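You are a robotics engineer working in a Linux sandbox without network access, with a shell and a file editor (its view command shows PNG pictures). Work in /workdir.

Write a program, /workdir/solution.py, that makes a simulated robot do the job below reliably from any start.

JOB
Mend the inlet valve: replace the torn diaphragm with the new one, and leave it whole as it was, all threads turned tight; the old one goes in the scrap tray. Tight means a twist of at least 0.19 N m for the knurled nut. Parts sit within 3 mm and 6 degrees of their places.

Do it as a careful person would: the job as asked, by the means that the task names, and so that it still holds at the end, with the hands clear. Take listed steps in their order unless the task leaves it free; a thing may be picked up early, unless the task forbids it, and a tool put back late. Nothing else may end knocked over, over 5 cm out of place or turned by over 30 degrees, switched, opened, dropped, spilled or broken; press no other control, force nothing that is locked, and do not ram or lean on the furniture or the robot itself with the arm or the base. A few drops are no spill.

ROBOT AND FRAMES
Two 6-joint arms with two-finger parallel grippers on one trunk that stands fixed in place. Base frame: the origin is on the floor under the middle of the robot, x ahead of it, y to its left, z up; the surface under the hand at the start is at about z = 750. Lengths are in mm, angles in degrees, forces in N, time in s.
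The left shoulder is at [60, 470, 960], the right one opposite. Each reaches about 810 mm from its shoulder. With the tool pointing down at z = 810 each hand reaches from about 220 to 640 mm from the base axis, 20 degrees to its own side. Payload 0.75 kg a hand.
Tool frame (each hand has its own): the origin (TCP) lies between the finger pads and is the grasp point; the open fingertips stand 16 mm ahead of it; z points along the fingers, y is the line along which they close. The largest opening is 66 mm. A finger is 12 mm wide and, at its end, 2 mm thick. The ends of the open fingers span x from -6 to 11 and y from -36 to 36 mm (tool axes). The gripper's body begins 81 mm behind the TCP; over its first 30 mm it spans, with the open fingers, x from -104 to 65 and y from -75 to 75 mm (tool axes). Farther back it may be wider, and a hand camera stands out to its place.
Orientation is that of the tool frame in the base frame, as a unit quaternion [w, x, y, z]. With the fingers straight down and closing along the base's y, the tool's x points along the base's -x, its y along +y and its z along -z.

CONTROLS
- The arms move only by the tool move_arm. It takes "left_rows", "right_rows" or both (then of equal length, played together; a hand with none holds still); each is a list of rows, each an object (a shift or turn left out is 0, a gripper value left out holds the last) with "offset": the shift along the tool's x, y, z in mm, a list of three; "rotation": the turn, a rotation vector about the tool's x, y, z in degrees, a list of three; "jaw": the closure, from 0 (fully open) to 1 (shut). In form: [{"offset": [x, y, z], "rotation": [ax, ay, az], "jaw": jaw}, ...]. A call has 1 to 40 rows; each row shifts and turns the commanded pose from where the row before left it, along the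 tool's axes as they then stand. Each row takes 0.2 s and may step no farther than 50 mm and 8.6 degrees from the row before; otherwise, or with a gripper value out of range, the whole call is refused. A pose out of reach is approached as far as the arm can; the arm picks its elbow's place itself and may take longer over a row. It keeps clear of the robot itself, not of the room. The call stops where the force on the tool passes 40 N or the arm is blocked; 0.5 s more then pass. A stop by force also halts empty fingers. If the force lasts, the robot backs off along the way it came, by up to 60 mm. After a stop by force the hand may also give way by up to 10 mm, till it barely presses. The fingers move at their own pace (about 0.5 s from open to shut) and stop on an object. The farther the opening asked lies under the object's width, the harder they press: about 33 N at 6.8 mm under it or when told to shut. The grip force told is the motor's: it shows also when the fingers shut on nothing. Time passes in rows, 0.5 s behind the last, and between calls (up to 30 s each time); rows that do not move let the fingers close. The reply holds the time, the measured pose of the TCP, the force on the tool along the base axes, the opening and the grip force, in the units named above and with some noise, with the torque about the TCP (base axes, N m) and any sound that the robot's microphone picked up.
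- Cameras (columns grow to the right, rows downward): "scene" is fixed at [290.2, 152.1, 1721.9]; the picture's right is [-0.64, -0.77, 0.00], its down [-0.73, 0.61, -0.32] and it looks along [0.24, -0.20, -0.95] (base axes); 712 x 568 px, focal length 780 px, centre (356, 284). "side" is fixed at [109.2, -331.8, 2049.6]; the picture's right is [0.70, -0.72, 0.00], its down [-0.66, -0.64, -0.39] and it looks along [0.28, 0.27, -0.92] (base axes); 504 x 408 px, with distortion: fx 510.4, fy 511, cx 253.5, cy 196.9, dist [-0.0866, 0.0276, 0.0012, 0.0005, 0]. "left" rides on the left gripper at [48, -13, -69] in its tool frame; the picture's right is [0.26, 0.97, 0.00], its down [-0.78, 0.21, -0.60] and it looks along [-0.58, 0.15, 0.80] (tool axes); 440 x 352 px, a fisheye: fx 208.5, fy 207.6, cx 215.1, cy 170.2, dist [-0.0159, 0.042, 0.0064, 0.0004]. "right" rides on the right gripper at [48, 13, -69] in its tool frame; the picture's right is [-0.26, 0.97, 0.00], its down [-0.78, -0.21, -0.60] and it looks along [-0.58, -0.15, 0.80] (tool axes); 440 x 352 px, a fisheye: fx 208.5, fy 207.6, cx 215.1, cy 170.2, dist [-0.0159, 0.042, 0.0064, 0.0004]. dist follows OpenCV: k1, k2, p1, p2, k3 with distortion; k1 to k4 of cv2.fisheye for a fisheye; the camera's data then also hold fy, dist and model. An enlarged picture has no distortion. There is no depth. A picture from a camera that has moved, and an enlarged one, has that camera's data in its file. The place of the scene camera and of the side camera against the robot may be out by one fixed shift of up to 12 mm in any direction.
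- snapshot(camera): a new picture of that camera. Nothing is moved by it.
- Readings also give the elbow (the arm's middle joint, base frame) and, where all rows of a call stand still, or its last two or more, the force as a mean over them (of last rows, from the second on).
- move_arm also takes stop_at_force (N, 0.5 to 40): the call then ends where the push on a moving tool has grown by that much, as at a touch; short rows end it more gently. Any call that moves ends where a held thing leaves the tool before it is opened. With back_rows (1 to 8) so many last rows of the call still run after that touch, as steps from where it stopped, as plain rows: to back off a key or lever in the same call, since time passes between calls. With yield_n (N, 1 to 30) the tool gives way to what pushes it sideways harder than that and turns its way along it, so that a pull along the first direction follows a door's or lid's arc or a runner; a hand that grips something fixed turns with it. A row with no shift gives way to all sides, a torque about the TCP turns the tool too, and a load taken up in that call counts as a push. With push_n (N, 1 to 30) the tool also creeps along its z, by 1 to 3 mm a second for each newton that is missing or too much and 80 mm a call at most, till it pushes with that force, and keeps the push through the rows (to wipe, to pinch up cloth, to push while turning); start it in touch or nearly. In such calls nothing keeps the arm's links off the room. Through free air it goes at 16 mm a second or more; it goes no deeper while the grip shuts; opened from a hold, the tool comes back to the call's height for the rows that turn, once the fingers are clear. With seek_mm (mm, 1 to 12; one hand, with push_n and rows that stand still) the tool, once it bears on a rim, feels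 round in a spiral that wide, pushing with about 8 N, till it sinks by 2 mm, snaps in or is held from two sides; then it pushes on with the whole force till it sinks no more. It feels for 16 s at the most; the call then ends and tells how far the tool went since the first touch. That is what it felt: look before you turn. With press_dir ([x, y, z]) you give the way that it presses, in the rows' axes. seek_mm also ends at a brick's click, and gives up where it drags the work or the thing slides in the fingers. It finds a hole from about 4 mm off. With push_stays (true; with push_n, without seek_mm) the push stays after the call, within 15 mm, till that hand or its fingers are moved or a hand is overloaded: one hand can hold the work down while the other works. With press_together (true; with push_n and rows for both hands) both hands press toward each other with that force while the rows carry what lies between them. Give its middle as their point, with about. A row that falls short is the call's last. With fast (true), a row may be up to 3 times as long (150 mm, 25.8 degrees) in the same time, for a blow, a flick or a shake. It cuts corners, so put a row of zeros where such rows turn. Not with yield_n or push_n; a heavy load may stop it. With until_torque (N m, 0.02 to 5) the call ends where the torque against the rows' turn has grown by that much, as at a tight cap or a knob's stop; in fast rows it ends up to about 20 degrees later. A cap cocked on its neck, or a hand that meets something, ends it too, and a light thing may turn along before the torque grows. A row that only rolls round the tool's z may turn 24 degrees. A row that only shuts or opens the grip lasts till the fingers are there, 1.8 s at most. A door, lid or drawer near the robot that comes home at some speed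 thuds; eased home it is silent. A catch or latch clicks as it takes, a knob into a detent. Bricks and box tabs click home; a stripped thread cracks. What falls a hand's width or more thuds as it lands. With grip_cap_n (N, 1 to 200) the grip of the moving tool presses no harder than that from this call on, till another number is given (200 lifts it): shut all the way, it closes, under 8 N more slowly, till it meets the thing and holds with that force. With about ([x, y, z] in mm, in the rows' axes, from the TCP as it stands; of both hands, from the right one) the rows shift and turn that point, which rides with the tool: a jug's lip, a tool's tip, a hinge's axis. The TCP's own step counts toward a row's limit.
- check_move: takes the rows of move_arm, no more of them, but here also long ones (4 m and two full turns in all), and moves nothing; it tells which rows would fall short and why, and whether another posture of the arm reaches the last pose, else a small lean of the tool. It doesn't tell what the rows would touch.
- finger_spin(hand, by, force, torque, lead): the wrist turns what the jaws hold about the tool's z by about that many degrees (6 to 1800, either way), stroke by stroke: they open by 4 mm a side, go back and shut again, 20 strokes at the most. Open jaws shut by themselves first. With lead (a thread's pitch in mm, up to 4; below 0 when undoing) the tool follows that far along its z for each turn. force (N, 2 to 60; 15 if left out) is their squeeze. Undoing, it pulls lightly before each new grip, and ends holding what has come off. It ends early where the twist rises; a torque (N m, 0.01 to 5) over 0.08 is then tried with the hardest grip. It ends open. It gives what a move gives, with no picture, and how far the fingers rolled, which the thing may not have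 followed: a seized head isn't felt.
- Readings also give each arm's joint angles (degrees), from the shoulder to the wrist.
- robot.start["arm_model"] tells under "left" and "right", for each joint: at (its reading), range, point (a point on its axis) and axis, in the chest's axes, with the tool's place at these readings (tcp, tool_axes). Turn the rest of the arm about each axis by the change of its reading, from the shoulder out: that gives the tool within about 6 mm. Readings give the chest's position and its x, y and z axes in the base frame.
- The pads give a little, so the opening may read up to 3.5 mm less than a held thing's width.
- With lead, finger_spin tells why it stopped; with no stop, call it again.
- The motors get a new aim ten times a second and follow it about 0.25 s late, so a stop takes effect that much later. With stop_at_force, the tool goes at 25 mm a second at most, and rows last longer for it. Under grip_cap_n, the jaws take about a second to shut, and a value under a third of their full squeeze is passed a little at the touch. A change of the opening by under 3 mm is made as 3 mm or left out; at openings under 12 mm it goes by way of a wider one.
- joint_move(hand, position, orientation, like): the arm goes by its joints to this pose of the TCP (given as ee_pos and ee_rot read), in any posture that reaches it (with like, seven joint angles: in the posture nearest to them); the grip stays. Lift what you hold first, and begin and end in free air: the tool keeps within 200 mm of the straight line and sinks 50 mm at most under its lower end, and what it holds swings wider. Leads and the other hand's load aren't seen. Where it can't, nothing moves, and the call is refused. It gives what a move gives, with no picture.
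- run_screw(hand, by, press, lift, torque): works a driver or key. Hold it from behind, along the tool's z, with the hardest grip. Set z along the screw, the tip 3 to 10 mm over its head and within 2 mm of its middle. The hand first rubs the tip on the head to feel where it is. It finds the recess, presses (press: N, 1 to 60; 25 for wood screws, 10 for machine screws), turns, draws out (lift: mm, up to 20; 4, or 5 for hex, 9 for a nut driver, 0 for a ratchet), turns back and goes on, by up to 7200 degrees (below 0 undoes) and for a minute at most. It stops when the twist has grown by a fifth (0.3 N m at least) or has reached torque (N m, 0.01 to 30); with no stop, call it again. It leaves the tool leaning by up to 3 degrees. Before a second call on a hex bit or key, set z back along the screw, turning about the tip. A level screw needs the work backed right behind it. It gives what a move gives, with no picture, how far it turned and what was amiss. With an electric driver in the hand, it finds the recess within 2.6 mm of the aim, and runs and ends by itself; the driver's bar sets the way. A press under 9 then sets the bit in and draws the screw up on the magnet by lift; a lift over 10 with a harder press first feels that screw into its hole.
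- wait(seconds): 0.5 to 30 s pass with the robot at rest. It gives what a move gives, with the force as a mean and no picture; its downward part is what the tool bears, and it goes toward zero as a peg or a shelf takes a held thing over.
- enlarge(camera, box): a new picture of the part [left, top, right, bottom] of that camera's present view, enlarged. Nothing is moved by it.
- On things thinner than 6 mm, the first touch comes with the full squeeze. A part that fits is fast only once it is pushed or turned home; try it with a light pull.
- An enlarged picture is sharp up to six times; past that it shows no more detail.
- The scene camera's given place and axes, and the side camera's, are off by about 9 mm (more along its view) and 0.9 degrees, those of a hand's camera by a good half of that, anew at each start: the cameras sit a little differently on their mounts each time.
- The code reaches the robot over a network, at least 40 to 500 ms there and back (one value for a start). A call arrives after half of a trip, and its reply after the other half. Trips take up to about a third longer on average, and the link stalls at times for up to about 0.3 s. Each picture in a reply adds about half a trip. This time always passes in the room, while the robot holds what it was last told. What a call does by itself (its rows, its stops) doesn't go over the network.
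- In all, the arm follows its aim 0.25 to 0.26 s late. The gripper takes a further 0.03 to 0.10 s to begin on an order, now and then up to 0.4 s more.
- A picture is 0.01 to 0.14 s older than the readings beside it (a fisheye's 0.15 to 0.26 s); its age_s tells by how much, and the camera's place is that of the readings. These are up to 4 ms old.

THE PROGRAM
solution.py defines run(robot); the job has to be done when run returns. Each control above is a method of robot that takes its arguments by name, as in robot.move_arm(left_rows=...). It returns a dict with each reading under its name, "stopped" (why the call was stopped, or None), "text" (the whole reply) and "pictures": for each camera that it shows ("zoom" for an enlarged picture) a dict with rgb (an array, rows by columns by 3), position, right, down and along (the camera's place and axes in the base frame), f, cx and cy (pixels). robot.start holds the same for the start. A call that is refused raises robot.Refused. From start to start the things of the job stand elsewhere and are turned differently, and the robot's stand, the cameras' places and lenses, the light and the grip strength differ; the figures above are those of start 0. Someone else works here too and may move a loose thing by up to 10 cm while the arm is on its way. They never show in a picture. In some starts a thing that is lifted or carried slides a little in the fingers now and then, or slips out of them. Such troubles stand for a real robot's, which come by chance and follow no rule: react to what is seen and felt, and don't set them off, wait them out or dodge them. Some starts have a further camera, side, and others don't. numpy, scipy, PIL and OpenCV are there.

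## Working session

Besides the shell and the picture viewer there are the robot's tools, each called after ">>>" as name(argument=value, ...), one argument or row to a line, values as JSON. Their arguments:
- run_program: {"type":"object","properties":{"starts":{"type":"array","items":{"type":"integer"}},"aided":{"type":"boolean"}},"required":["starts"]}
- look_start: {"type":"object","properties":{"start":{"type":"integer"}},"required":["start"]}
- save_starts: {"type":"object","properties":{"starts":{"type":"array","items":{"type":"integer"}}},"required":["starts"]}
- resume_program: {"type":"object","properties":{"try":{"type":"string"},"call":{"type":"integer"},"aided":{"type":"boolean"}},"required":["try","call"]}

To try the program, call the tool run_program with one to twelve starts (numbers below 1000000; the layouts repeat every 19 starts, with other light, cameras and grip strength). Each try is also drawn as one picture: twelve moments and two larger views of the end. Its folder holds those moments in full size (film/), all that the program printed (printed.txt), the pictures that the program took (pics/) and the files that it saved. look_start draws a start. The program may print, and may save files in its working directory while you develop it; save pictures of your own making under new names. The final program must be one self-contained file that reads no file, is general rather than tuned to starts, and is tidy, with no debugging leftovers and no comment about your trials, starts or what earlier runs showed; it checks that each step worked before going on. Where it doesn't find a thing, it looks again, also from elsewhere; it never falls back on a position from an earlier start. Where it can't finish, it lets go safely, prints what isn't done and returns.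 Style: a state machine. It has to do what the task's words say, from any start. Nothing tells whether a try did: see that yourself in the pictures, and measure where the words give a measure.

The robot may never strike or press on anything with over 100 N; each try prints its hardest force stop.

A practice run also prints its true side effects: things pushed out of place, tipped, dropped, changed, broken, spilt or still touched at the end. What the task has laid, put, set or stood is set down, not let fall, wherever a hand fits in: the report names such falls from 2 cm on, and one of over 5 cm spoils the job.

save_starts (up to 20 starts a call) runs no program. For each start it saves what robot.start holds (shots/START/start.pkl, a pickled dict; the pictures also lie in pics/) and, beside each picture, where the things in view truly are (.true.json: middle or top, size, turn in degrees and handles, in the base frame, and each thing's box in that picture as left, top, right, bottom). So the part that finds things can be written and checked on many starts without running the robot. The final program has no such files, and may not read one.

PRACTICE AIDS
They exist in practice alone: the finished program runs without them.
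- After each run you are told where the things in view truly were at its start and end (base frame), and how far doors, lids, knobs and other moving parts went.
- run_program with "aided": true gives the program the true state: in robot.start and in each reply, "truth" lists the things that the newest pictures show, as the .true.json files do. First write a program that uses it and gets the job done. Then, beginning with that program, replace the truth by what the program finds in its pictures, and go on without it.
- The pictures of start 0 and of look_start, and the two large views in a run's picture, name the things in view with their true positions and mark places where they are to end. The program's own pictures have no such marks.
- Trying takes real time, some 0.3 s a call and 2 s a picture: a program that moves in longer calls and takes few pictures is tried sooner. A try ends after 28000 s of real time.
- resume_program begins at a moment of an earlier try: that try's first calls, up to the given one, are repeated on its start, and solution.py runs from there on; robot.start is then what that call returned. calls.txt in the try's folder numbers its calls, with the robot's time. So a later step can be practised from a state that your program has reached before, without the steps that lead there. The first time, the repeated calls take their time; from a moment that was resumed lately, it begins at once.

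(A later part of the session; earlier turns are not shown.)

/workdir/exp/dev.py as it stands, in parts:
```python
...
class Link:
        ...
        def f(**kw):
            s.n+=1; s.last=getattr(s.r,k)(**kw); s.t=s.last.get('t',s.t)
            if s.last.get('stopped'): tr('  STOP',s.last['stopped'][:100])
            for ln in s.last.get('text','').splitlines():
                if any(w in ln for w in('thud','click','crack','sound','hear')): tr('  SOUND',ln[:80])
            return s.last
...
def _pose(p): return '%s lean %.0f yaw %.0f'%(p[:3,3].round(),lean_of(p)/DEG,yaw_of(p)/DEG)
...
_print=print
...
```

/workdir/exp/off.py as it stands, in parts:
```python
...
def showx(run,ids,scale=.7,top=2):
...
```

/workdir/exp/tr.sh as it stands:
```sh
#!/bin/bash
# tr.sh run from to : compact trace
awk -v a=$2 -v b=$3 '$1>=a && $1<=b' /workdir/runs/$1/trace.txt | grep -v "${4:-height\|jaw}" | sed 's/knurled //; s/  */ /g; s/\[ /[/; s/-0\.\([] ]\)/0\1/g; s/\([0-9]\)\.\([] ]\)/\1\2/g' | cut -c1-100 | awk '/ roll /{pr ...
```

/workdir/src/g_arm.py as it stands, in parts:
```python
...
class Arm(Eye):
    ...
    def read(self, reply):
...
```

>>> run_program(
  starts=[146,147,148,149,150,151,152,153,154,155,156,157],
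)

```text
start 146: the program ran to its end; ended at 1259 s after 927 calls; force stops 0; side effects: none; picture: runs/062_start146/film.png
truly, at the start (base frame, mm): inlet valve body middle [492.0, -106.0, 816.0], turned -116.0 degrees; new diaphragm middle [487.0, -376.0, 770.0], turned 169.0 degrees; valve bonnet middle [492.0, -106.0, 832.0], turned -116.0 degrees; spacer ring middle [492.0, -106.0, 819.0], turned -116.0 degrees; solenoid coil middle [481.0, -101.0, 839.0], turned -116.0 degrees; yoke plate middle [492.0, -106.0, 857.0], turned -116.0 degrees; coil plug middle [460.0, -90.0, 842.0], turned -116.0 degrees; knurled nut middle [508.0, -72.0, 869.0], turned -116.0 degrees; knurled nut middle [475.0, -140.0, 869.0], turned -116.0 degrees; inlet scrap top [448.0, 85.0, 763.0], turned -90.0 degrees; scrap tray middle [448.0, 85.0, 770.0], turned -90.0 degrees; inlet valve parts board middle [507.0, -130.0, 754.0], turned -90.0 degrees
truly, at the end (base frame, mm): inlet valve body middle [486.0, -107.0, 816.0], turned -115.0 degrees; new diaphragm middle [487.0, -107.0, 800.0], turned -115.0 degrees; valve bonnet middle [486.0, -107.0, 832.0], turned -116.0 degrees; spacer ring middle [487.0, -107.0, 819.0], turned -116.0 degrees; solenoid coil middle [477.0, -102.0, 839.0], turned -116.0 degrees; yoke plate middle [486.0, -107.0, 857.0], turned -116.0 degrees; coil plug middle [456.0, -91.0, 842.0], turned -116.0 degrees; knurled nut middle [502.0, -73.0, 869.0], turned 146.0 degrees; knurled nut middle [470.0, -141.0, 869.0], turned 120.0 degrees; torn diaphragm middle [447.0, 84.0, 774.0], turned -126.0 degrees; inlet scrap top [447.0, 84.0, 763.0], turned -90.0 degrees; teal napkin middle [619.0, -606.0, 769.0], its own corners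 [[691.0, -614.0, 752.0], [665.0, -687.0, 751.0], [624.0, -636.0, 799.0], [642.0, -522.0, 751.0]], 26% lying open; inlet valve parts board middle [506.0, -131.0, 754.0], turned -90.0 degrees; scrap tray middle [447.0, 84.0, 770.0], turned -90.0 degrees; green shorts middle [702.0, 378.0, 781.0], its own corners (two of the hem, then the upper outer ends) [[743.0, 425.0, 751.0], [636.0, 405.0, 751.0], [624.0, 394.0, 784.0], [699.0, 484.0, 752.0]], the middle of its top edge [622.0, 344.0, 807.0], 22% lying open
The valve is mended, its nuts took 0.36 and 0.44 N m, and the torn diaphragm lies in the scrap tray. @927

start 147: the program ran to its end; ended at 1513 s after 969 calls; force stops 0; side effects: none; picture: runs/062_start147/film.png
truly, at the start (base frame, mm): inlet valve body middle [501.0, -84.0, 816.0], turned -128.0 degrees; new diaphragm middle [466.0, -266.0, 770.0], turned -45.0 degrees; valve bonnet middle [501.0, -84.0, 832.0], turned -128.0 degrees; spacer ring middle [501.0, -84.0, 819.0], turned -128.0 degrees; solenoid coil middle [492.0, -77.0, 839.0], turned -128.0 degrees; yoke plate middle [501.0, -84.0, 857.0], turned -128.0 degrees; coil plug middle [474.0, -63.0, 842.0], turned -128.0 degrees; knurled nut middle [525.0, -54.0, 869.0], turned -128.0 degrees; knurled nut middle [478.0, -114.0, 869.0], turned -128.0 degrees; inlet scrap top [452.0, 174.0, 763.0], turned -90.0 degrees; scrap tray middle [452.0, 174.0, 770.0], turned -90.0 degrees; inlet valve parts board middle [511.0, -41.0, 754.0], turned -90.0 degrees
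truly, at the end (base frame, mm): inlet valve body middle [497.0, -89.0, 816.0], turned -128.0 degrees; new diaphragm middle [497.0, -88.0, 800.0], turned -7.0 degrees; valve bonnet middle [497.0, -89.0, 832.0], turned -128.0 degrees; spacer ring middle [496.0, -89.0, 819.0], turned -128.0 degrees; solenoid coil middle [487.0, -82.0, 839.0], turned -128.0 degrees; yoke plate middle [497.0, -89.0, 857.0], turned -128.0 degrees; coil plug middle [469.0, -68.0, 842.0], turned -128.0 degrees; knurled nut middle [520.0, -59.0, 869.0], turned 141.0 degrees; knurled nut middle [473.0, -119.0, 869.0], turned 79.0 degrees; torn diaphragm middle [450.0, 173.0, 774.0], turned -90.0 degrees; inlet scrap top [451.0, 172.0, 763.0], turned -90.0 degrees; scrap tray middle [451.0, 172.0, 770.0], turned -90.0 degrees; teal napkin middle [619.0, -506.0, 769.0], its own corners [[691.0, -514.0, 752.0], [665.0, -587.0, 751.0], [624.0, -536.0, 799.0], [642.0, -422.0, 751.0]], 26% lying open; green shorts middle [702.0, 478.0, 781.0], its own corners (two of the hem, then the upper outer ends) [[743.0, 525.0, 751.0], [636.0, 505.0, 751.0], [624.0, 494.0, 784.0], [699.0, 584.0, 752.0]], the middle of its top edge [622.0, 444.0, 807.0], 22% lying open
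The valve is mended, its nuts took 0.38 and 0.35 N m, and the torn diaphragm lies in the scrap tray. @969

start 148: the program ran to its end; ended at 1181 s after 919 calls; force stops 0; side effects: none; picture: runs/062_start148/film.png
truly, at the start (base frame, mm): inlet valve body middle [437.0, -82.0, 816.0], turned -88.0 degrees; new diaphragm middle [425.0, -198.0, 770.0], turned -97.0 degrees; valve bonnet middle [437.0, -82.0, 832.0], turned -88.0 degrees; spacer ring middle [437.0, -82.0, 819.0], turned -88.0 degrees; solenoid coil middle [426.0, -83.0, 839.0], turned -88.0 degrees; yoke plate middle [437.0, -82.0, 857.0], turned -88.0 degrees; coil plug middle [402.0, -83.0, 842.0], turned -88.0 degrees; knurled nut middle [436.0, -44.0, 869.0], turned -88.0 degrees; knurled nut middle [438.0, -120.0, 869.0], turned -88.0 degrees; inlet scrap top [412.0, 194.0, 763.0], turned -92.0 degrees; scrap tray middle [412.0, 194.0, 770.0], turned -92.0 degrees; inlet valve parts board middle [466.0, -23.0, 754.0], turned -92.0 degrees
truly, at the end (base frame, mm): inlet valve body middle [432.0, -82.0, 816.0], turned -90.0 degrees; new diaphragm middle [433.0, -82.0, 800.0], turned -23.0 degrees; valve bonnet middle [432.0, -82.0, 832.0], turned -90.0 degrees; spacer ring middle [432.0, -82.0, 819.0], turned -90.0 degrees; solenoid coil middle [421.0, -81.0, 839.0], turned -90.0 degrees; yoke plate middle [433.0, -82.0, 857.0], turned -90.0 degrees; coil plug middle [398.0, -81.0, 842.0], turned -90.0 degrees; knurled nut middle [432.0, -44.0, 869.0], turned 115.0 degrees; knurled nut middle [432.0, -120.0, 869.0], turned 154.0 degrees; torn diaphragm middle [415.0, 193.0, 774.0], turned -122.0 degrees; inlet scrap top [413.0, 194.0, 763.0], turned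 -92.0 degrees; scrap tray middle [413.0, 194.0, 770.0], turned -92.0 degrees; teal napkin middle [619.0, -506.0, 769.0], its own corners [[691.0, -514.0, 752.0], [665.0, -587.0, 751.0], [624.0, -536.0, 799.0], [642.0, -422.0, 751.0]], 26% lying open; green shorts middle [702.0, 478.0, 781.0], its own corners (two of the hem, then the upper outer ends) [[743.0, 525.0, 751.0], [636.0, 505.0, 751.0], [624.0, 494.0, 784.0], [699.0, 584.0, 752.0]], the middle of its top edge [622.0, 444.0, 807.0], 22% lying open
The valve is mended, its nuts took 0.37 and 0.33 N m, and the torn diaphragm lies in the scrap tray. @919

start 149: the program ran to its end; ended at 1296 s after 1014 calls; force stops 0; side effects: none; picture: runs/062_start149/film.png
truly, at the start (base frame, mm): inlet valve body middle [445.0, -32.0, 816.0], turned -76.0 degrees; new diaphragm middle [411.0, 134.0, 770.0], turned 66.0 degrees; valve bonnet middle [445.0, -32.0, 832.0], turned -76.0 degrees; spacer ring middle [445.0, -32.0, 819.0], turned -76.0 degrees; solenoid coil middle [433.0, -35.0, 839.0], turned -76.0 degrees; yoke plate middle [445.0, -32.0, 857.0], turned -76.0 degrees; coil plug middle [411.0, -40.0, 842.0], turned -76.0 degrees; knurled nut middle [435.0, 5.0, 869.0], turned -76.0 degrees; knurled nut middle [454.0, -69.0, 869.0], turned -76.0 degrees; inlet scrap top [408.0, 238.0, 763.0], turned -89.0 degrees; scrap tray middle [408.0, 238.0, 770.0], turned -89.0 degrees; inlet valve parts board middle [471.0, 24.0, 754.0], turned -89.0 degrees
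truly, at the end (base frame, mm): inlet valve body middle [447.0, -33.0, 816.0], turned -78.0 degrees; new diaphragm middle [447.0, -33.0, 800.0], turned 64.0 degrees; valve bonnet middle [447.0, -33.0, 832.0], turned -78.0 degrees; spacer ring middle [448.0, -33.0, 819.0], turned -78.0 degrees; solenoid coil middle [436.0, -36.0, 839.0], turned -77.0 degrees; yoke plate middle [447.0, -33.0, 857.0], turned -78.0 degrees; coil plug middle [413.0, -42.0, 842.0], turned -77.0 degrees; knurled nut middle [439.0, 4.0, 869.0], turned -164.0 degrees; knurled nut middle [455.0, -70.0, 869.0], turned 169.0 degrees; torn diaphragm middle [406.0, 239.0, 774.0], turned -59.0 degrees; inlet scrap top [408.0, 238.0, 763.0], turned -89.0 degrees; scrap tray middle [408.0, 238.0, 770.0], turned -89.0 degrees; teal napkin middle [619.0, -456.0, 769.0], its own corners [[691.0, -464.0, 752.0], [665.0, -537.0, 751.0], [624.0, -486.0, 799.0], [642.0, -372.0, 751.0]], 26% lying open; green shorts middle [702.0, 528.0, 781.0], its own corners (two of the hem, then the upper outer ends) [[743.0, 575.0, 751.0], [636.0, 555.0, 751.0], [624.0, 544.0, 784.0], [699.0, 634.0, 752.0]], the middle of its top edge [622.0, 494.0, 807.0], 22% lying open
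The valve is mended, its nuts took 0.35 and 0.27 N m, and the torn diaphragm lies in the scrap tray. @1014

start 150: the program ran to its end; ended at 1664 s after 1196 calls; force stops 0; side effects: none; picture: runs/062_start150/film.png
truly, at the start (base frame, mm): inlet valve body middle [536.0, -127.0, 816.0], turned -114.0 degrees; new diaphragm middle [512.0, -299.0, 770.0], turned 35.0 degrees; valve bonnet middle [536.0, -127.0, 832.0], turned -114.0 degrees; spacer ring middle [536.0, -127.0, 819.0], turned -114.0 degrees; solenoid coil middle [526.0, -122.0, 839.0], turned -114.0 degrees; yoke plate middle [536.0, -127.0, 857.0], turned -114.0 degrees; coil plug middle [504.0, -113.0, 842.0], turned -114.0 degrees; knurled nut middle [552.0, -92.0, 869.0], turned -114.0 degrees; knurled nut middle [521.0, -162.0, 869.0], turned -114.0 degrees; inlet scrap top [453.0, 51.0, 763.0], turned -12.0 degrees; scrap tray middle [453.0, 51.0, 770.0], turned -12.0 degrees; inlet valve parts board middle [510.0, -80.0, 754.0], turned -90.0 degrees
truly, at the end (base frame, mm): inlet valve body middle [536.0, -128.0, 816.0], turned -116.0 degrees; new diaphragm middle [536.0, -128.0, 800.0], turned 81.0 degrees; valve bonnet middle [535.0, -127.0, 832.0], turned -116.0 degrees; spacer ring middle [536.0, -127.0, 819.0], turned -112.0 degrees; solenoid coil middle [526.0, -122.0, 839.0], turned -116.0 degrees; yoke plate middle [535.0, -127.0, 857.0], turned -116.0 degrees; coil plug middle [504.0, -111.0, 842.0], turned -116.0 degrees; knurled nut middle [553.0, -94.0, 869.0], turned 134.0 degrees; knurled nut middle [519.0, -162.0, 869.0], turned 147.0 degrees; torn diaphragm middle [454.0, 49.0, 774.0], turned -103.0 degrees; inlet scrap top [452.0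, 51.0, 763.0], turned -12.0 degrees; teal napkin middle [620.0, -555.0, 769.0], its own corners [[691.0, -563.0, 752.0], [665.0, -637.0, 751.0], [624.0, -586.0, 799.0], [642.0, -472.0, 751.0]], 26% lying open; green shorts middle [702.0, 429.0, 781.0], its own corners (two of the hem, then the upper outer ends) [[742.0, 475.0, 751.0], [636.0, 456.0, 751.0], [624.0, 444.0, 784.0], [699.0, 534.0, 752.0]], the middle of its top edge [622.0, 394.0, 807.0], 22% lying open
build_up: the bonnet does not go into its seat @721
The valve is mended, its nuts took 0.46 and 0.44 N m, and the torn diaphragm lies in the scrap tray. @1196

start 151: the program ran to its end; ended at 1373 s after 1022 calls; force stops 0; side effects: none; picture: runs/062_start151/film.png
truly, at the start (base frame, mm): inlet valve body middle [462.0, -31.0, 816.0], turned -72.0 degrees; new diaphragm middle [461.0, -263.0, 770.0], turned -175.0 degrees; valve bonnet middle [462.0, -31.0, 832.0], turned -72.0 degrees; spacer ring middle [462.0, -31.0, 819.0], turned -72.0 degrees; solenoid coil middle [451.0, -34.0, 839.0], turned -72.0 degrees; yoke plate middle [462.0, -31.0, 857.0], turned -72.0 degrees; coil plug middle [428.0, -41.0, 842.0], turned -72.0 degrees; knurled nut middle [450.0, 6.0, 869.0], turned -72.0 degrees; knurled nut middle [473.0, -67.0, 869.0], turned -72.0 degrees; inlet scrap top [401.0, 191.0, 763.0], turned -90.0 degrees; inlet valve parts board middle [461.0, -24.0, 754.0], turned -90.0 degrees; scrap tray middle [401.0, 191.0, 770.0], turned -90.0 degrees; inlet valve leaflet middle [768.0, -116.0, 883.0], turned -84.0 degrees
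truly, at the end (base frame, mm): inlet valve body middle [455.0, -31.0, 816.0], turned -73.0 degrees; new diaphragm middle [455.0, -31.0, 800.0], turned -83.0 degrees; valve bonnet middle [454.0, -31.0, 832.0], turned -73.0 degrees; spacer ring middle [453.0, -30.0, 819.0], turned -73.0 degrees; solenoid coil middle [443.0, -34.0, 839.0], turned -73.0 degrees; yoke plate middle [455.0, -30.0, 857.0], turned -73.0 degrees; coil plug middle [420.0, -41.0, 842.0], turned -73.0 degrees; knurled nut middle [444.0, 5.0, 869.0], turned 174.0 degrees; knurled nut middle [466.0, -67.0, 869.0], turned 171.0 degrees; inlet scrap top [401.0, 191.0, 763.0], turned -90.0 degrees; scrap tray middle [401.0, 191.0, 770.0], turned -90.0 degrees; teal napkin middle [619.0, -506.0, 769.0], its own corners [[691.0, -514.0, 752.0], [665.0, -587.0, 751.0], [624.0, -536.0, 799.0], [642.0, -422.0, 751.0]], 26% lying open; green shorts middle [702.0, 478.0, 781.0], its own corners (two of the hem, then the upper outer ends) [[743.0, 525.0, 751.0], [636.0, 505.0, 751.0], [624.0, 494.0, 784.0], [699.0, 584.0, 752.0]], the middle of its top edge [622.0, 444.0, 807.0], 22% lying open
build_up: something has slipped out of the right hand @579
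The valve is mended, its nuts took 0.30 and 0.41 N m, and the torn diaphragm lies in the scrap tray. @1022

start 152: the program ran to its end; ended at 1266 s after 999 calls; force stops 0; side effects: none; picture: runs/062_start152/film.png
truly, at the start (base frame, mm): inlet valve body middle [527.0, -127.0, 816.0], turned -110.0 degrees; new diaphragm middle [475.0, -358.0, 770.0], turned -3.0 degrees; valve bonnet middle [527.0, -127.0, 832.0], turned -110.0 degrees; spacer ring middle [527.0, -127.0, 819.0], turned -110.0 degrees; solenoid coil middle [516.0, -123.0, 839.0], turned -110.0 degrees; yoke plate middle [527.0, -127.0, 857.0], turned -110.0 degrees; coil plug middle [494.0, -114.0, 842.0], turned -110.0 degrees; knurled nut middle [540.0, -91.0, 869.0], turned -110.0 degrees; knurled nut middle [514.0, -162.0, 869.0], turned -110.0 degrees; inlet scrap top [448.0, 134.0, 763.0], turned -89.0 degrees; scrap tray middle [448.0, 134.0, 770.0], turned -89.0 degrees; inlet valve parts board middle [510.0, -80.0, 754.0], turned -89.0 degrees
truly, at the end (base frame, mm): inlet valve body middle [522.0, -128.0, 816.0], turned -112.0 degrees; new diaphragm middle [522.0, -128.0, 800.0], turned 51.0 degrees; valve bonnet middle [522.0, -129.0, 832.0], turned -112.0 degrees; spacer ring middle [522.0, -129.0, 819.0], turned -112.0 degrees; solenoid coil middle [512.0, -124.0, 839.0], turned -113.0 degrees; yoke plate middle [522.0, -129.0, 857.0], turned -112.0 degrees; coil plug middle [490.0, -115.0, 842.0], turned -113.0 degrees; knurled nut middle [536.0, -93.0, 869.0], turned 134.0 degrees; knurled nut middle [508.0, -163.0, 869.0], turned 100.0 degrees; torn diaphragm middle [449.0, 134.0, 774.0], turned -91.0 degrees; inlet scrap top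 [448.0, 134.0, 763.0], turned -89.0 degrees; scrap tray middle [448.0, 134.0, 770.0], turned -89.0 degrees; teal napkin middle [619.0, -556.0, 769.0], its own corners [[691.0, -564.0, 752.0], [665.0, -637.0, 751.0], [624.0, -586.0, 799.0], [642.0, -472.0, 751.0]], 26% lying open; green shorts middle [702.0, 428.0, 781.0], its own corners (two of the hem, then the upper outer ends) [[743.0, 475.0, 751.0], [636.0, 455.0, 751.0], [624.0, 444.0, 784.0], [699.0, 534.0, 752.0]], the middle of its top edge [622.0, 394.0, 807.0], 22% lying open
The valve is mended, its nuts took 0.38 and 0.51 N m, and the torn diaphragm lies in the scrap tray. @999

start 153: the program ran to its end; ended at 1629 s after 1046 calls; force stops 0; side effects: none; picture: runs/062_start153/film.png
truly, at the start (base frame, mm): inlet valve body middle [471.0, -135.0, 816.0], turned -66.0 degrees; new diaphragm middle [463.0, -333.0, 770.0], turned -37.0 degrees; valve bonnet middle [471.0, -135.0, 832.0], turned -66.0 degrees; solenoid coil middle [460.0, -139.0, 839.0], turned -66.0 degrees; yoke plate middle [471.0, -135.0, 857.0], turned -66.0 degrees; coil plug middle [439.0, -149.0, 842.0], turned -66.0 degrees; knurled nut middle [456.0, -100.0, 869.0], turned -66.0 degrees; knurled nut middle [486.0, -170.0, 869.0], turned -66.0 degrees; inlet scrap top [417.0, 141.0, 763.0], turned -86.0 degrees; scrap tray middle [417.0, 141.0, 770.0], turned -86.0 degrees; inlet valve parts board middle [491.0, -70.0, 754.0], turned -86.0 degrees; teal napkin middle [620.0, -505.0, 769.0], its own corners [[691.0, -513.0, 752.0], [665.0, -587.0, 751.0], [624.0, -536.0, 799.0], [642.0, -422.0, 751.0]], 26% lying open
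truly, at the end (base frame, mm): inlet valve body middle [467.0, -159.0, 816.0], turned -70.0 degrees; new diaphragm middle [468.0, -158.0, 800.0], turned -124.0 degrees; valve bonnet middle [467.0, -158.0, 832.0], turned -70.0 degrees; spacer ring middle [468.0, -158.0, 819.0], turned -70.0 degrees; solenoid coil middle [457.0, -162.0, 839.0], turned -69.0 degrees; yoke plate middle [468.0, -158.0, 857.0], turned -70.0 degrees; coil plug middle [435.0, -171.0, 842.0], turned -69.0 degrees; knurled nut middle [454.0, -123.0, 869.0], turned -106.0 degrees; knurled nut middle [480.0, -194.0, 869.0], turned 166.0 degrees; torn diaphragm middle [418.0, 143.0, 774.0], turned 63.0 degrees; inlet scrap top [418.0, 141.0, 763.0], turned -86.0 degrees; teal napkin middle [620.0, -505.0, 769.0], its own corners [[691.0, -513.0, 752.0], [665.0, -587.0, 751.0], [624.0, -536.0, 799.0], [642.0, -422.0, 751.0]], 26% lying open; scrap tray middle [418.0, 141.0, 770.0], turned -86.0 degrees; green shorts middle [702.0, 479.0, 781.0], its own corners (two of the hem, then the upper outer ends) [[742.0, 525.0, 751.0], [636.0, 506.0, 751.0], [624.0, 494.0, 784.0], [699.0, 584.0, 752.0]], the middle of its top edge [622.0, 444.0, 807.0], 22% lying open
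take_off_nuts: the knurled nut has slipped out of the fingers @198
take_off_nuts: something has slipped out of the right hand @277
The valve is mended, its nuts took 0.34 and 0.40 N m, and the torn diaphragm lies in the scrap tray. @1046

start 154: the program ran to its end; ended at 1634 s after 1174 calls; force stops 5, the hardest at 40 N; side effects: none; picture: runs/062_start154/film.png
truly, at the start (base frame, mm): inlet valve body middle [471.0, -48.0, 816.0], turned -44.0 degrees; new diaphragm middle [473.0, -227.0, 770.0], turned 163.0 degrees; valve bonnet middle [471.0, -48.0, 832.0], turned -44.0 degrees; spacer ring middle [471.0, -48.0, 819.0], turned -44.0 degrees; solenoid coil middle [463.0, -57.0, 839.0], turned -44.0 degrees; yoke plate middle [471.0, -48.0, 857.0], turned -44.0 degrees; coil plug middle [447.0, -73.0, 842.0], turned -44.0 degrees; knurled nut middle [444.0, -22.0, 869.0], turned -44.0 degrees; knurled nut middle [499.0, -75.0, 869.0], turned -44.0 degrees; inlet scrap top [410.0, 187.0, 763.0], turned -88.0 degrees; scrap tray middle [410.0, 187.0, 770.0], turned -88.0 degrees; inlet valve parts board middle [476.0, -27.0, 754.0], turned -88.0 degrees
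truly, at the end (base frame, mm): inlet valve body middle [460.0, -59.0, 816.0], turned -40.0 degrees; new diaphragm middle [460.0, -59.0, 800.0], turned 109.0 degrees; valve bonnet middle [460.0, -59.0, 832.0], turned -40.0 degrees; spacer ring middle [460.0, -58.0, 819.0], turned -40.0 degrees; solenoid coil middle [452.0, -68.0, 839.0], turned -40.0 degrees; yoke plate middle [460.0, -59.0, 857.0], turned -40.0 degrees; coil plug middle [437.0, -86.0, 842.0], turned -40.0 degrees; knurled nut middle [431.0, -35.0, 869.0], turned -135.0 degrees; knurled nut middle [489.0, -84.0, 869.0], turned 152.0 degrees; torn diaphragm middle [409.0, 186.0, 774.0], turned -143.0 degrees; inlet scrap top [409.0, 186.0, 763.0], turned -88.0 degrees; scrap tray middle [409.0, 186.0, 770.0], turned -88.0 degrees; teal napkin middle [620.0, -505.0, 769.0], its own corners [[691.0, -513.0, 752.0], [665.0, -587.0, 751.0], [624.0, -536.0, 799.0], [642.0, -422.0, 751.0]], 26% lying open; green shorts middle [702.0, 479.0, 781.0], its own corners (two of the hem, then the upper outer ends) [[742.0, 525.0, 751.0], [636.0, 506.0, 751.0], [624.0, 494.0, 784.0], [699.0, 584.0, 752.0]], the middle of its top edge [622.0, 444.0, 807.0], 22% lying open
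take_off_nuts: something has slipped out of the right hand @458
The valve is mended, its nuts took 0.29 and 0.43 N m, and the torn diaphragm lies in the scrap tray. @1174

start 155: the program ran to its end; ended at 1239 s after 840 calls; force stops 0; side effects: none; picture: runs/062_start155/film.png
truly, at the start (base frame, mm): inlet valve body middle [486.0, -199.0, 816.0], turned -98.0 degrees; new diaphragm middle [536.0, -370.0, 770.0], turned 50.0 degrees; valve bonnet middle [486.0, -199.0, 832.0], turned -98.0 degrees; spacer ring middle [486.0, -199.0, 819.0], turned -98.0 degrees; solenoid coil middle [475.0, -197.0, 839.0], turned -98.0 degrees; yoke plate middle [486.0, -199.0, 857.0], turned -98.0 degrees; coil plug middle [451.0, -194.0, 842.0], turned -98.0 degrees; knurled nut middle [491.0, -161.0, 869.0], turned -98.0 degrees; knurled nut middle [481.0, -236.0, 869.0], turned -98.0 degrees; inlet scrap top [443.0, 84.0, 763.0], turned -87.0 degrees; scrap tray middle [443.0, 84.0, 770.0], turned -87.0 degrees; inlet valve parts board middle [514.0, -128.0, 754.0], turned -87.0 degrees; teal napkin middle [670.0, -555.0, 769.0], its own corners [[741.0, -563.0, 752.0], [715.0, -637.0, 751.0], [674.0, -586.0, 799.0], [692.0, -472.0, 751.0]], 26% lying open
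truly, at the end (base frame, mm): inlet valve body middle [486.0, -199.0, 816.0], turned -98.0 degrees; new diaphragm middle [486.0, -199.0, 800.0], turned 145.0 degrees; valve bonnet middle [486.0, -199.0, 832.0], turned -99.0 degrees; spacer ring middle [486.0, -200.0, 819.0], turned -99.0 degrees; solenoid coil middle [475.0, -198.0, 839.0], turned -98.0 degrees; yoke plate middle [486.0, -199.0, 857.0], turned -98.0 degrees; coil plug middle [452.0, -195.0, 842.0], turned -98.0 degrees; knurled nut middle [491.0, -161.0, 869.0], turned 137.0 degrees; knurled nut middle [480.0, -236.0, 869.0], turned 143.0 degrees; torn diaphragm middle [447.0, 82.0, 774.0], turned -117.0 degrees; inlet scrap top [443.0, 84.0, 763.0], turned -87.0 degrees; teal napkin middle [670.0, -555.0, 769.0], its own corners [[741.0, -563.0, 752.0], [715.0, -637.0, 751.0], [674.0, -586.0, 799.0], [692.0, -472.0, 751.0]], 26% lying open; inlet valve parts board middle [515.0, -128.0, 754.0], turned -87.0 degrees; scrap tray middle [443.0, 84.0, 770.0], turned -87.0 degrees
The valve is mended, its nuts took 0.40 and 0.45 N m, and the torn diaphragm lies in the scrap tray. @840

start 156: the program ran to its end; ended at 1200 s after 929 calls; force stops 0; side effects: none; picture: runs/062_start156/film.png
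truly, at the start (base frame, mm): inlet valve body middle [428.0, -96.0, 816.0], turned -89.0 degrees; new diaphragm middle [411.0, -233.0, 770.0], turned -100.0 degrees; valve bonnet middle [428.0, -96.0, 832.0], turned -89.0 degrees; spacer ring middle [428.0, -96.0, 819.0], turned -89.0 degrees; solenoid coil middle [416.0, -96.0, 839.0], turned -89.0 degrees; yoke plate middle [428.0, -96.0, 857.0], turned -89.0 degrees; coil plug middle [393.0, -97.0, 842.0], turned -89.0 degrees; knurled nut middle [427.0, -58.0, 869.0], turned -89.0 degrees; knurled nut middle [429.0, -134.0, 869.0], turned -89.0 degrees; inlet scrap top [435.0, 186.0, 763.0], turned -100.0 degrees; scrap tray middle [435.0, 186.0, 770.0], turned -100.0 degrees; inlet valve parts board middle [456.0, -36.0, 754.0], turned -100.0 degrees
truly, at the end (base frame, mm): inlet valve body middle [415.0, -89.0, 816.0], turned -90.0 degrees; new diaphragm middle [415.0, -90.0, 800.0], turned 5.0 degrees; valve bonnet middle [414.0, -89.0, 832.0], turned -90.0 degrees; spacer ring middle [414.0, -89.0, 819.0], turned -90.0 degrees; solenoid coil middle [403.0, -88.0, 839.0], turned -90.0 degrees; yoke plate middle [414.0, -89.0, 857.0], turned -90.0 degrees; coil plug middle [380.0, -88.0, 842.0], turned -90.0 degrees; knurled nut middle [415.0, -51.0, 869.0], turned 171.0 degrees; knurled nut middle [415.0, -127.0, 869.0], turned 160.0 degrees; torn diaphragm middle [436.0, 185.0, 774.0], turned -40.0 degrees; inlet scrap top [435.0, 186.0, 763.0], turned -100.0 degrees; scrap tray middle [435.0, 186.0, 770.0], turned -100.0 degrees; teal napkin middle [619.0, -506.0, 769.0], its own corners [[691.0, -514.0, 752.0], [665.0, -587.0, 751.0], [624.0, -536.0, 799.0], [642.0, -422.0, 751.0]], 26% lying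 open; green shorts middle [702.0, 478.0, 781.0], its own corners (two of the hem, then the upper outer ends) [[743.0, 525.0, 751.0], [636.0, 505.0, 751.0], [624.0, 494.0, 784.0], [699.0, 584.0, 752.0]], the middle of its top edge [622.0, 444.0, 807.0], 22% lying open
strip: the grip on the yoke is 41.1 mm wide @316
The valve is mended, its nuts took 0.34 and 0.36 N m, and the torn diaphragm lies in the scrap tray. @929

start 157: the program ran to its end; ended at 1384 s after 884 calls; force stops 4, the hardest at 42 N; side effects: none; picture: runs/062_start157/film.png
truly, at the start (base frame, mm): inlet valve body middle [448.0, -82.0, 816.0], turned -87.0 degrees; new diaphragm middle [418.0, -215.0, 770.0], turned -129.0 degrees; valve bonnet middle [448.0, -82.0, 832.0], turned -87.0 degrees; spacer ring middle [448.0, -82.0, 819.0], turned -87.0 degrees; solenoid coil middle [437.0, -83.0, 839.0], turned -87.0 degrees; yoke plate middle [448.0, -82.0, 857.0], turned -87.0 degrees; coil plug middle [413.0, -84.0, 842.0], turned -87.0 degrees; knurled nut middle [446.0, -45.0, 869.0], turned -87.0 degrees; knurled nut middle [450.0, -120.0, 869.0], turned -87.0 degrees; inlet scrap top [435.0, 162.0, 763.0], turned -97.0 degrees; scrap tray middle [435.0, 162.0, 770.0], turned -97.0 degrees; inlet valve parts board middle [470.0, -58.0, 754.0], turned -97.0 degrees; inlet valve leaflet middle [754.0, -98.0, 883.0], turned -93.0 degrees
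truly, at the end (base frame, mm): inlet valve body middle [439.0, -85.0, 816.0], turned -85.0 degrees; new diaphragm middle [439.0, -85.0, 800.0], turned -22.0 degrees; valve bonnet middle [439.0, -85.0, 832.0], turned -85.0 degrees; spacer ring middle [438.0, -85.0, 819.0], turned -85.0 degrees; solenoid coil middle [427.0, -86.0, 839.0], turned -85.0 degrees; yoke plate middle [479.0, -293.0, 763.0], turned -149.0 degrees; coil plug middle [404.0, -88.0, 842.0], turned -85.0 degrees; knurled nut middle [380.0, -284.0, 766.0], turned 3.0 degrees; knurled nut middle [290.0, -205.0, 757.0], turned 41.0 degrees; torn diaphragm middle [298.0, -2.0, 761.0], turned -121.0 degrees; inlet scrap top [435.0, 163.0, 763.0], turned -97.0 degrees; scrap tray middle [435.0, 163.0, 770.0], turned -97.0 degrees; teal napkin middle [619.0, -506.0, 769.0], its own corners [[691.0, -514.0, 752.0], [665.0, -587.0, 751.0], [624.0, -536.0, 799.0], [642.0, -422.0, 751.0]], 26% lying open; green shorts middle [702.0, 478.0, 781.0], its own corners (two of the hem, then the upper outer ends) [[743.0, 525.0, 751.0], [636.0, 505.0, 751.0], [624.0, 494.0, 784.0], [699.0, 584.0, 752.0]], the middle of its top edge [622.0, 444.0, 807.0], 22% lying open
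build_up: something has slipped out of the right hand @613
build_up: the hand does not get down to the yoke @654
build_up: no hand gets at the yoke @681
build_up: the hand does not get down to the yoke @724
build_up: no hand gets at the yoke @751
build_up: the hand does not get down to the yoke @794
build_up: the hand does not get down to the yoke @838
build_up: the hand does not get down to the yoke @878
Not done: the yoke is not fitted; the nuts are not tightened; the torn diaphragm is not in the scrap tray; build_up was given up. @884
```

```bash
cd /workdir; exp/tr.sh 062_start157 598 730 'height\|exam#\|refined' | cut -c1-90
```

```text
 599 see#124 r valve 0.94 n226 [0.2 0 -0.1 0.2 0.1 0 ]
 600 see#125 r coil 0.92 n252 [0.2 -0.2 -0.2 0.1 -0.1 -0.2]
 600 sits True [0.2 -0.2 -0.2 0.1 -0.1 -0.3]
 600 PICK right yoke t 911
 605 see#126 r yoke 0.97 n246 [0 0.1 -0.8 -0.4 -0.1 0 ]
 607 see#127 r yoke 0.96 n266 [-0.5 0.1 0.4 0 0.1 0 ]
 608 settle [0.5 0.1 1.1]
 609 jaw 0 28.8
 612 see#128 r yoke@hand 0.96 n275 [0.2 0.2 0.2 0 0 0.1]
 612 INSERT right yoke t 928
 613 STOP stopped in row 5 (right hand): the held thing left the tool; the commanded pose 
 613 PRINT build_up: something has slipped out of the right hand
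 613 === STATE recover t 930
 615 jaw 26 25.9
 621 see#129 r valve 0.90 n271 [0 0 0.1 0.1 0 0.1]
 630 strays [[485.0, -293.0, 763.0], [451.0, 271.0, 754.0], [701.0, 170.0, 754.0], [521.0,
 630 EXAMINE right yoke t 957
 640 FOUND yoke [481 -298 755] lean 14 yaw -149 on None 657 0.96
 640 === STATE build_up t 976
 640 pinch right 6.4 lean 0 slant 14
 640 pinch left inf False
 640 spot yoke [480 -296 758]
 640 PICK right yoke t 976
 644 see#130 r yoke 0.71 n178 [-2.5 -2.2 -1.5 0.1 0.2 0 ]
 646 see#131 r yoke 0.64 n186 [0.2 -0.3 2 0.1 -0.1 0 ]
 654 STOP stopped in row 1 (right hand): the force on the tool passed its limit at 40 N (t
 654 settle [-1.8 1 -4.1]
 654 PRINT build_up: the hand does not get down to the yoke
 654 === STATE recover t 997
 656 jaw 57.4 56.6
 662 see#132 r valve 0.94 n278 [0.1 0.1 -0.3 0 0 0 ]
 671 strays [[483.0, -294.0, 763.0], [451.0, 274.0, 754.0], [688.0, 165.0, 754.0], [740.0,
 671 EXAMINE right yoke t 1024
 681 FOUND yoke [482 -297 756] lean 14 yaw -149 on None 618 0.94
 681 === STATE build_up t 1043
 681 pinch right inf False
 681 pinch left inf False
 681 PRINT build_up: no hand gets at the yoke
 681 === STATE recover t 1043
 683 jaw 66.0 65.6
 688 see#133 r valve 0.91 n269 [0.1 -0.2 -0.1 0 0 0 ]
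 697 strays [[485.0, -294.0, 763.0], [458.0, 275.0, 754.0], [699.0, 165.0, 754.0], [740.0,
 697 EXAMINE right yoke t 1074
 707 FOUND yoke [481 -297 756] lean 14 yaw -149 on None 619 0.94
 707 === STATE build_up t 1093
 707 pinch right 5.1 lean 0 slant 14
 707 pinch left inf False
 707 spot yoke [480 -296 758]
 707 PICK right yoke t 1093
 711 see#134 r yoke 0.78 n197 [-1.4 -2.4 -1.3 0 0.1 0 ]
 713 see#135 r yoke 0.75 n215 [0.4 0.2 1.4 0.2 0 0 ]
 724 STOP stopped in row 1 (right hand): the force on the tool passed its limit at 42 N (t
 724 settle [-2.6 0.1 -4 ]
 724 PRINT build_up: the hand does not get down to the yoke
 724 === STATE recover t 1117
 726 jaw 56.8 56.0
```

View /workdir/runs/062_start157/film.png

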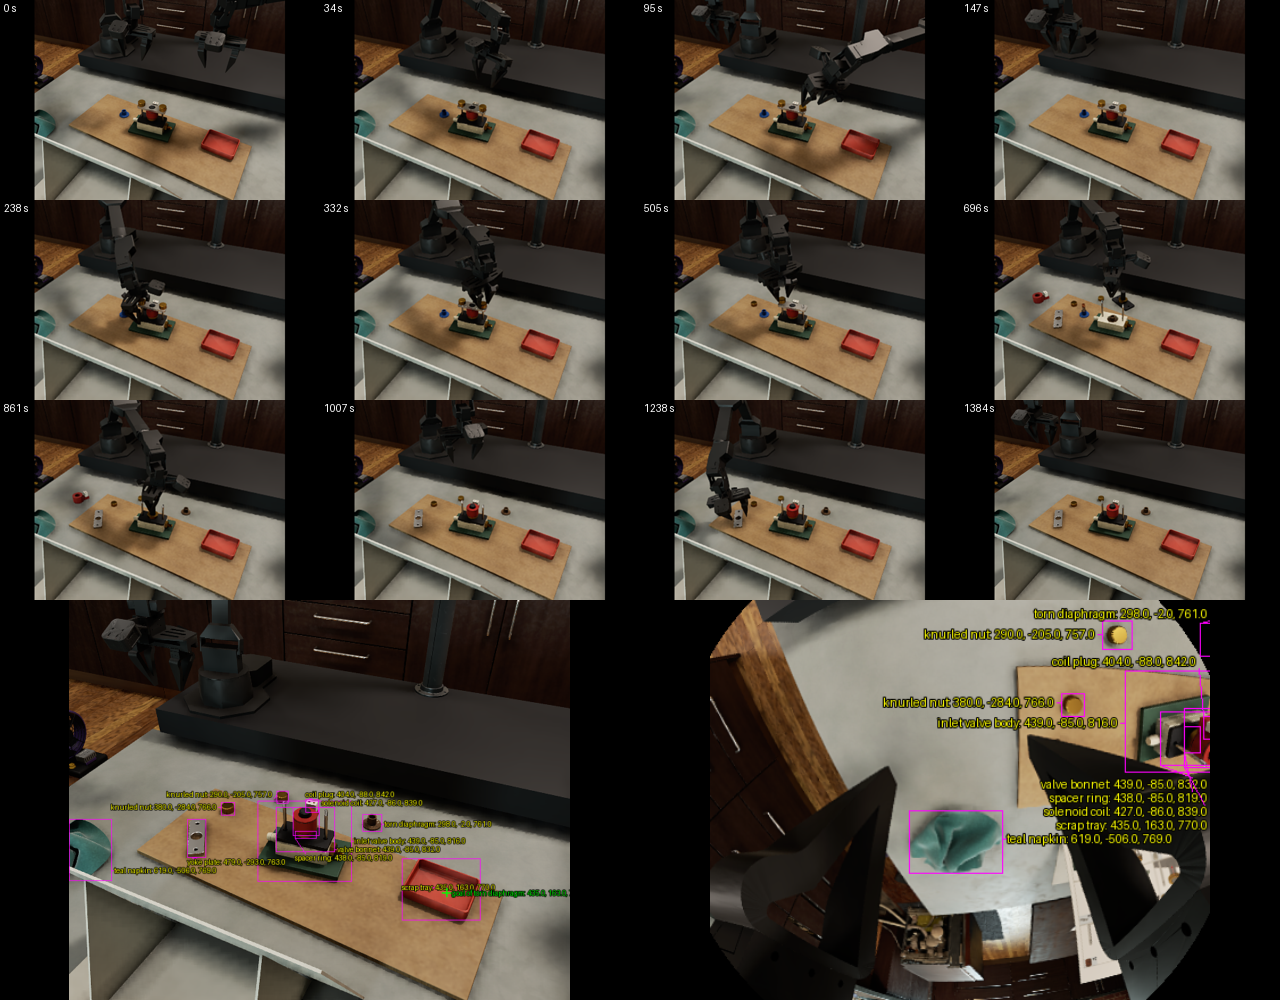

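```bash
cd /workdir; grep -E "exam#|refined" runs/062_start157/trace.txt | sed -n '1,22p' | cut -c1-110; cat > /tmp/a.py <<'E'
exec(open('/workdir/exp/off.py').read())
X=showx('062_start157',[2],1,1)
for g in sorted(X[2]['guesses'],key=lambda g:-g['merit']): _print(g['merit'],[(_pose(v['cam']@f.pose),round(f.share,2)) for f,v in zip(g['fits'],X[2]['views'])])
E
python3 -W ignore /tmp/a.py
```

```text
  95   exam#0 192/0.89/L1; 191/0.90/L1; -61/0.37/L0
  98   exam#0 407/0.90/L1; 406/0.90/L1; -162/0.27/L0
 101   exam#0 580/0.85/L0; 576/0.84/L0; -185/0.44/L0
 101   refined 580 -> 580 [439. 160. 756.] lean 0 yaw 83
 107   exam#1 268/0.85/L0; 154/0.93/L141; -23/0.44/L119
 110   exam#1 506/0.80/L0; 63/0.25/L141; -63/0.42/L119
 113   exam#1 790/0.85/L0; 5/0.35/L141; -117/0.49/L139
 113   refined 5 -> 508 [ 420. -218.  763.] lean 179 yaw -141
 113   refined 790 -> 790 [ 420. -218.  758.] lean 0 yaw 2
 634   exam#2 225/0.91/L0
 637   exam#2 487/0.98/L0
 640   exam#2 657/0.82/L14
 640   refined 657 -> 657 [ 481. -298.  755.] lean 14 yaw 31
 675   exam#3 205/0.89/L1
 678   exam#3 468/0.99/L0
 681   exam#3 618/0.78/L14
 681   refined 618 -> 618 [ 482. -297.  756.] lean 14 yaw 31
 701   exam#4 206/0.90/L0
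 704   exam#4 465/0.99/L0
 707   exam#4 619/0.79/L14
 707   refined 619 -> 619 [ 481. -297.  756.] lean 14 yaw 31
 745   exam#5 226/0.93/L1
657 [('[ 481. -297.  756.] lean 0 yaw 31', 0.91), ('[ 480. -296.  756.] lean 0 yaw 31', 0.98), ('[ 481. -298.  755.] lean 14 yaw 31', 0.82)]
```

View /tmp/o.png

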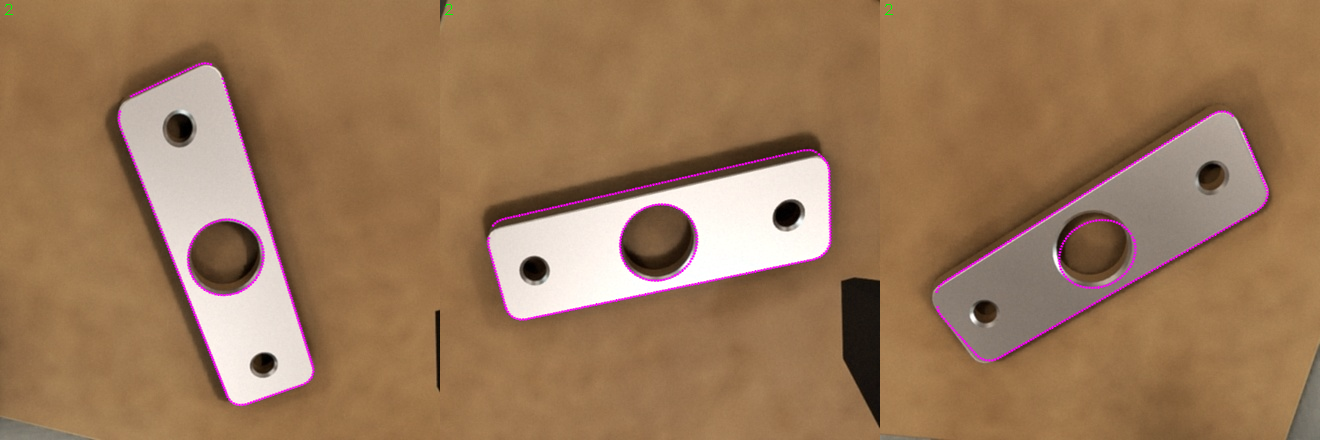

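```bash
cd /workdir; echo 156; exp/tr.sh 062_start156 304 345 'height\|exam#\|refined' | cut -c1-80 | head -24; echo 150; awk '/INSERT .* bonnet/{f=1} /PICK .* coil/{f=0} f' runs/062_start150/trace.txt | grep -v "jaw" | sed 's/  */ /g; s/\[ /[/; s/-0\.\([] ]\)/0\1/g; s/elbow.*//' | cut -c1-75; echo 154; grep STOP runs/062_start154/trace.txt | cut -c1-90; echo 151; awk '/STATE scrap_old/{f=1} /STATE put_back/{f=0} f' runs/062_start151/trace.txt | tail -5 | cut -c1-90
```

```text
156
 305 jaw 38 38.1
 307 see#62 r nut 0.79 n126 [0 0.7 1.4 0.1 0.1 0 ]
 307 === STATE strip t 451
 307 PICK right yoke t 451
 312 see#63 r valve 0.88 n525 [0.2 -2 0 -0.2 -0.4 3.1]
 314 see#64 r valve 0.81 n419 [0.8 -0.8 -3.9 -0.1 -0.1 0.2]
 315 settle [-0.8 0.2 0.6]
 316 jaw 0 41.1
 316 PRINT strip: the grip on the yoke is 41.1 mm wide
 316 === STATE recover t 461
 318 jaw 53.1 53.0
 324 see#65 r valve 0.77 n155 [1.9 2.9 1.6 -0.9 -0.8 0 ]
 324 EXAMINE right yoke t 470
 334 sits False [-0.9 2.3 3.2 0.5 0.4 0.1]
 334 FOUND yoke [416 -98 858] lean 1 yaw -86 on valve 433 0.90
 334 === STATE strip t 485
 334 PICK right yoke t 485
 338 see#66 r valve 0.81 n322 [-0.4 1.1 1 -0.3 -0.3 0.1]
 340 see#67 r valve 0.71 n246 [0.3 1.7 -0.3 -0.4 -0.4 0 ]
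 344 settle [-0.3 -0.6 0.7]
 345 jaw 0 28.9
150
 534 INSERT right bonnet t 779
 539 see#113 r valve 0.87 n132 [0.5 -0.4 -0.3 0 -0.1 0 ]
 540 settle [0.2 1.2 2.5]
 541 see#114 r valve 0.85 n115 [-1.1 1.2 0.1 0. 0. 0.1]
 542 see#115 r bonnet@hand 0.51 n53 [0.2 0.7 0 0.5 -0.1 -0.1]
 543 poise [0. 0.4] up 5.4 
 544 dip lag -0.8 F -3.4
 552 sink left 12.6 [1.5 0.6] F 20.2
 555 settle [0.6 -0.1 -2. ]
 556 see#116 r valve 0.85 n120 [-0.6 0 -0.1 0. -0.1 0. ]
 557 see#117 r bonnet@hand 0.51 n54 [0.7 0.7 -0.1 0.5 -0.6 0 ]
 561 poise [0.1 0. ] up 4.9 
 563 dip lag -0.3 F 0.1
 571 sink left 12.3 [0.6 0.1] F 15.2
 573 settle [0.3 1.8 2.2]
 574 see#118 r valve 0.82 n112 [0.1 0. -0.3 0. 0 0 ]
 575 see#119 r bonnet@hand 0.46 n49 [-0.1 1.1 0 0.7 0.1 0.3]
 577 poise [0.2 0.1] up 3.7 
 579 dip lag -1.4 F 0.7
 587 sink left 12.8 [0.6 0.4] F 18.8
 588 settle [-0.8 0. 0.3]
 589 see#120 r valve 0.86 n127 [-0.3 -0.3 -0.2 0. 0 0.1]
 590 see#121 r bonnet@hand 0.48 n50 [-0.2 1. 0 0.7 0.2 0.3]
 597 poise [0. 0.6] up 3.5 
 598 dip lag 0.8 F -2.7
 606 sink left 12.5 [0.8 0.2] F 20.0
 608 settle [0.2 1.1 1.5]
 609 see#122 r valve 0.88 n125 [0.6 0.1 -0.2 0. -0.1 0 ]
 610 see#123 r bonnet@hand 0.46 n49 [0.2 1.3 -0.1 0.9 -0.2 0.3]
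 618 poise [-0.4 0.6] up 5.5 
 620 dip lag -2.5 F -2.4
 628 sink left 12.3 [1.2 0.3] F 20.2
 632 settle [1.5 -2.2 1.6]
 633 see#124 r valve 0.90 n129 [-0.4 -0.1 0.1 0. -0.1 0. ]
 634 see#125 r bonnet@hand 0.51 n54 [-0.5 1.2 0 0.8 0.5 0.1]
 638 poise [0.5 -0.1] up 4.5 
 639 dip lag -0.5 F -3.3
 647 sink left 12.5 [1.1 0.5] F 20.0
 650 settle [0.8 -1.5 0.2]
 651 see#126 r valve 0.90 n132 [0.2 -0.1 -0.1 0. -0.1 0 ]
 652 see#127 r bonnet@hand 0.49 n51 [0.9 1.1 -0.1 0.7 -1. 0.3]
 656 poise [0 0.4] up 3.5 
 658 dip lag -2.9 F -1.5
 666 sink left 12.4 [1. 0.1] F 20.2
 670 settle [-0.3 -0.2 3.2]
 671 see#128 r valve 0.89 n127 [-0.1 0.1 -0.2 0. 0 0. ]
 672 see#129 r bonnet@hand 0.50 n53 [-0.7 1.2 0.1 0.7 0. 0.3]
 676 poise [-0.4 0.4] up 4.4 
 677 dip lag 0.8 F 1.4
 685 sink left 12.3 [1.3 0.4] F 20.8
 686 settle [-1.3 -1.5 0.9]
 687 see#130 r valve 0.90 n133 [-0.4 0.1 0.1 0. -0.1 0. ]
 688 see#131 r bonnet@hand 0.51 n53 [0.2 0.9 0 0.6 -0.2 0.4]
 693 poise [-0.4 -0.3] up 5.5 
 694 dip lag -1.2 F -2.0
 702 sink left 12.3 [0.4 0.4] F 15.6
 704 settle [0.9 0.1 0.4]
 705 see#132 r valve 0.89 n126 [-0.1 -0.1 -0.1 0. 0 0 ]
 706 see#133 r bonnet@hand 0.46 n49 [0.1 1.1 -0.1 0.7 -0.1 0.5]
 710 poise [-0.1 -0.1] up 2.3 
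 712 dip lag -0.2 F 4.2
 720 sink left 12.2 [0.6 0 ] F 18.8
 721 PRINT build_up: the bonnet does not go into its seat
 721 === STATE recover t 1039
 721 spot bonnet [304. -156. 749.]
 721 SET_DOWN right bonnet t 1039
 726 see#134 r bonnet@hand 0.52 n55 [-0.4 1.5 -0.3 0.9 0.3 0.4]
 727 settle [0.9 -1.3 0 ]
 729 sink left 10.5 [1.5 4.7] F 25.6
 733 see#135 r bonnet 0.98 n152 [1.4 -1. -8.2 -0.8 -1.1 1.9]
 738 see#136 r valve 0.94 n189 [0.4 -0.2 -0.1 0 -0.1 -0.1]
 738 === STATE build_up t 1060
 738 PICK right bonnet t 1060
 742 see#137 r bonnet 0.90 n150 [-0.1 -0.3 -1.4 0.1 -0.6 -0.1]
 744 see#138 r bonnet 1.00 n160 [-0.7 0.4 0.6 0.1 0.1 0. ]
 746 settle [0.6 -0.6 -0.4]
 750 see#139 r bonnet@hand 1.00 n107 [0.5 0.1 0.6 0.1 -0.5 -0.2]
 750 INSERT right bonnet t 1074
 755 see#140 r valve 0.86 n125 [-0.1 -0.2 0.1 0. 0. 0. ]
 756 settle [1.1 0.6 -0.8]
 757 see#141 r valve 0.85 n122 [-0.1 0.1 0. 0. 0 0. ]
 758 see#142 r bonnet@hand 1.00 n109 [0.2 0.3 0.2 0.2 -0.3 -0.2]
 761 poise [-0.1 0.1] up 2.4 
 763 dip lag -0.6 F 0.2
 771 sink left 3.6 [0.2 -0.2] F 4.0
 771 settle [-0.2 0.2 0.7]
 775 see#143 r valve 0.95 n206 [0.5 -0.3 0.2 -0.2 0. 0 ]
 776 see#144 r bonnet 1.00 n161 [-0.5 -0.1 -0.2 -0.4 0.2 0.1]
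 776 sits True [-0.5 -0.1 -0.2 -0.4 0.2 0.1]
154
 141   STOP stopped in row 1 (right hand): the force on the tool passed its limit at 40 N 
 202   STOP stopped in row 1 (right hand): the force on the tool passed its limit at 40 N 
 226   STOP stopped in row 1 (right hand): the force on the tool passed its limit at 40 N 
 251   STOP stopped in row 1 (right hand): the force on the tool passed its limit at 40 N 
 458   STOP stopped in row 12 (right hand): the held thing left the tool; the commanded po
1163   STOP stopped in row 1 (right hand): the force on the tool passed its limit at 40 N 
151
 976   see#195 l torn diaphragm@hand 0.35 n116 [ 1.   1.3 -3.6 -1.3  0.3  0. ]
 977   settle [ 0.3 -0.6 -0.7]
 979   sink left 3.7 [ 0.5 -0.2] F 9.6
 981   jaw 30 29.5
 983   see#196 l torn diaphragm 0.49 n197 [ 0.3  0.4 -0.8  1.3  0.4 -0. ]
```

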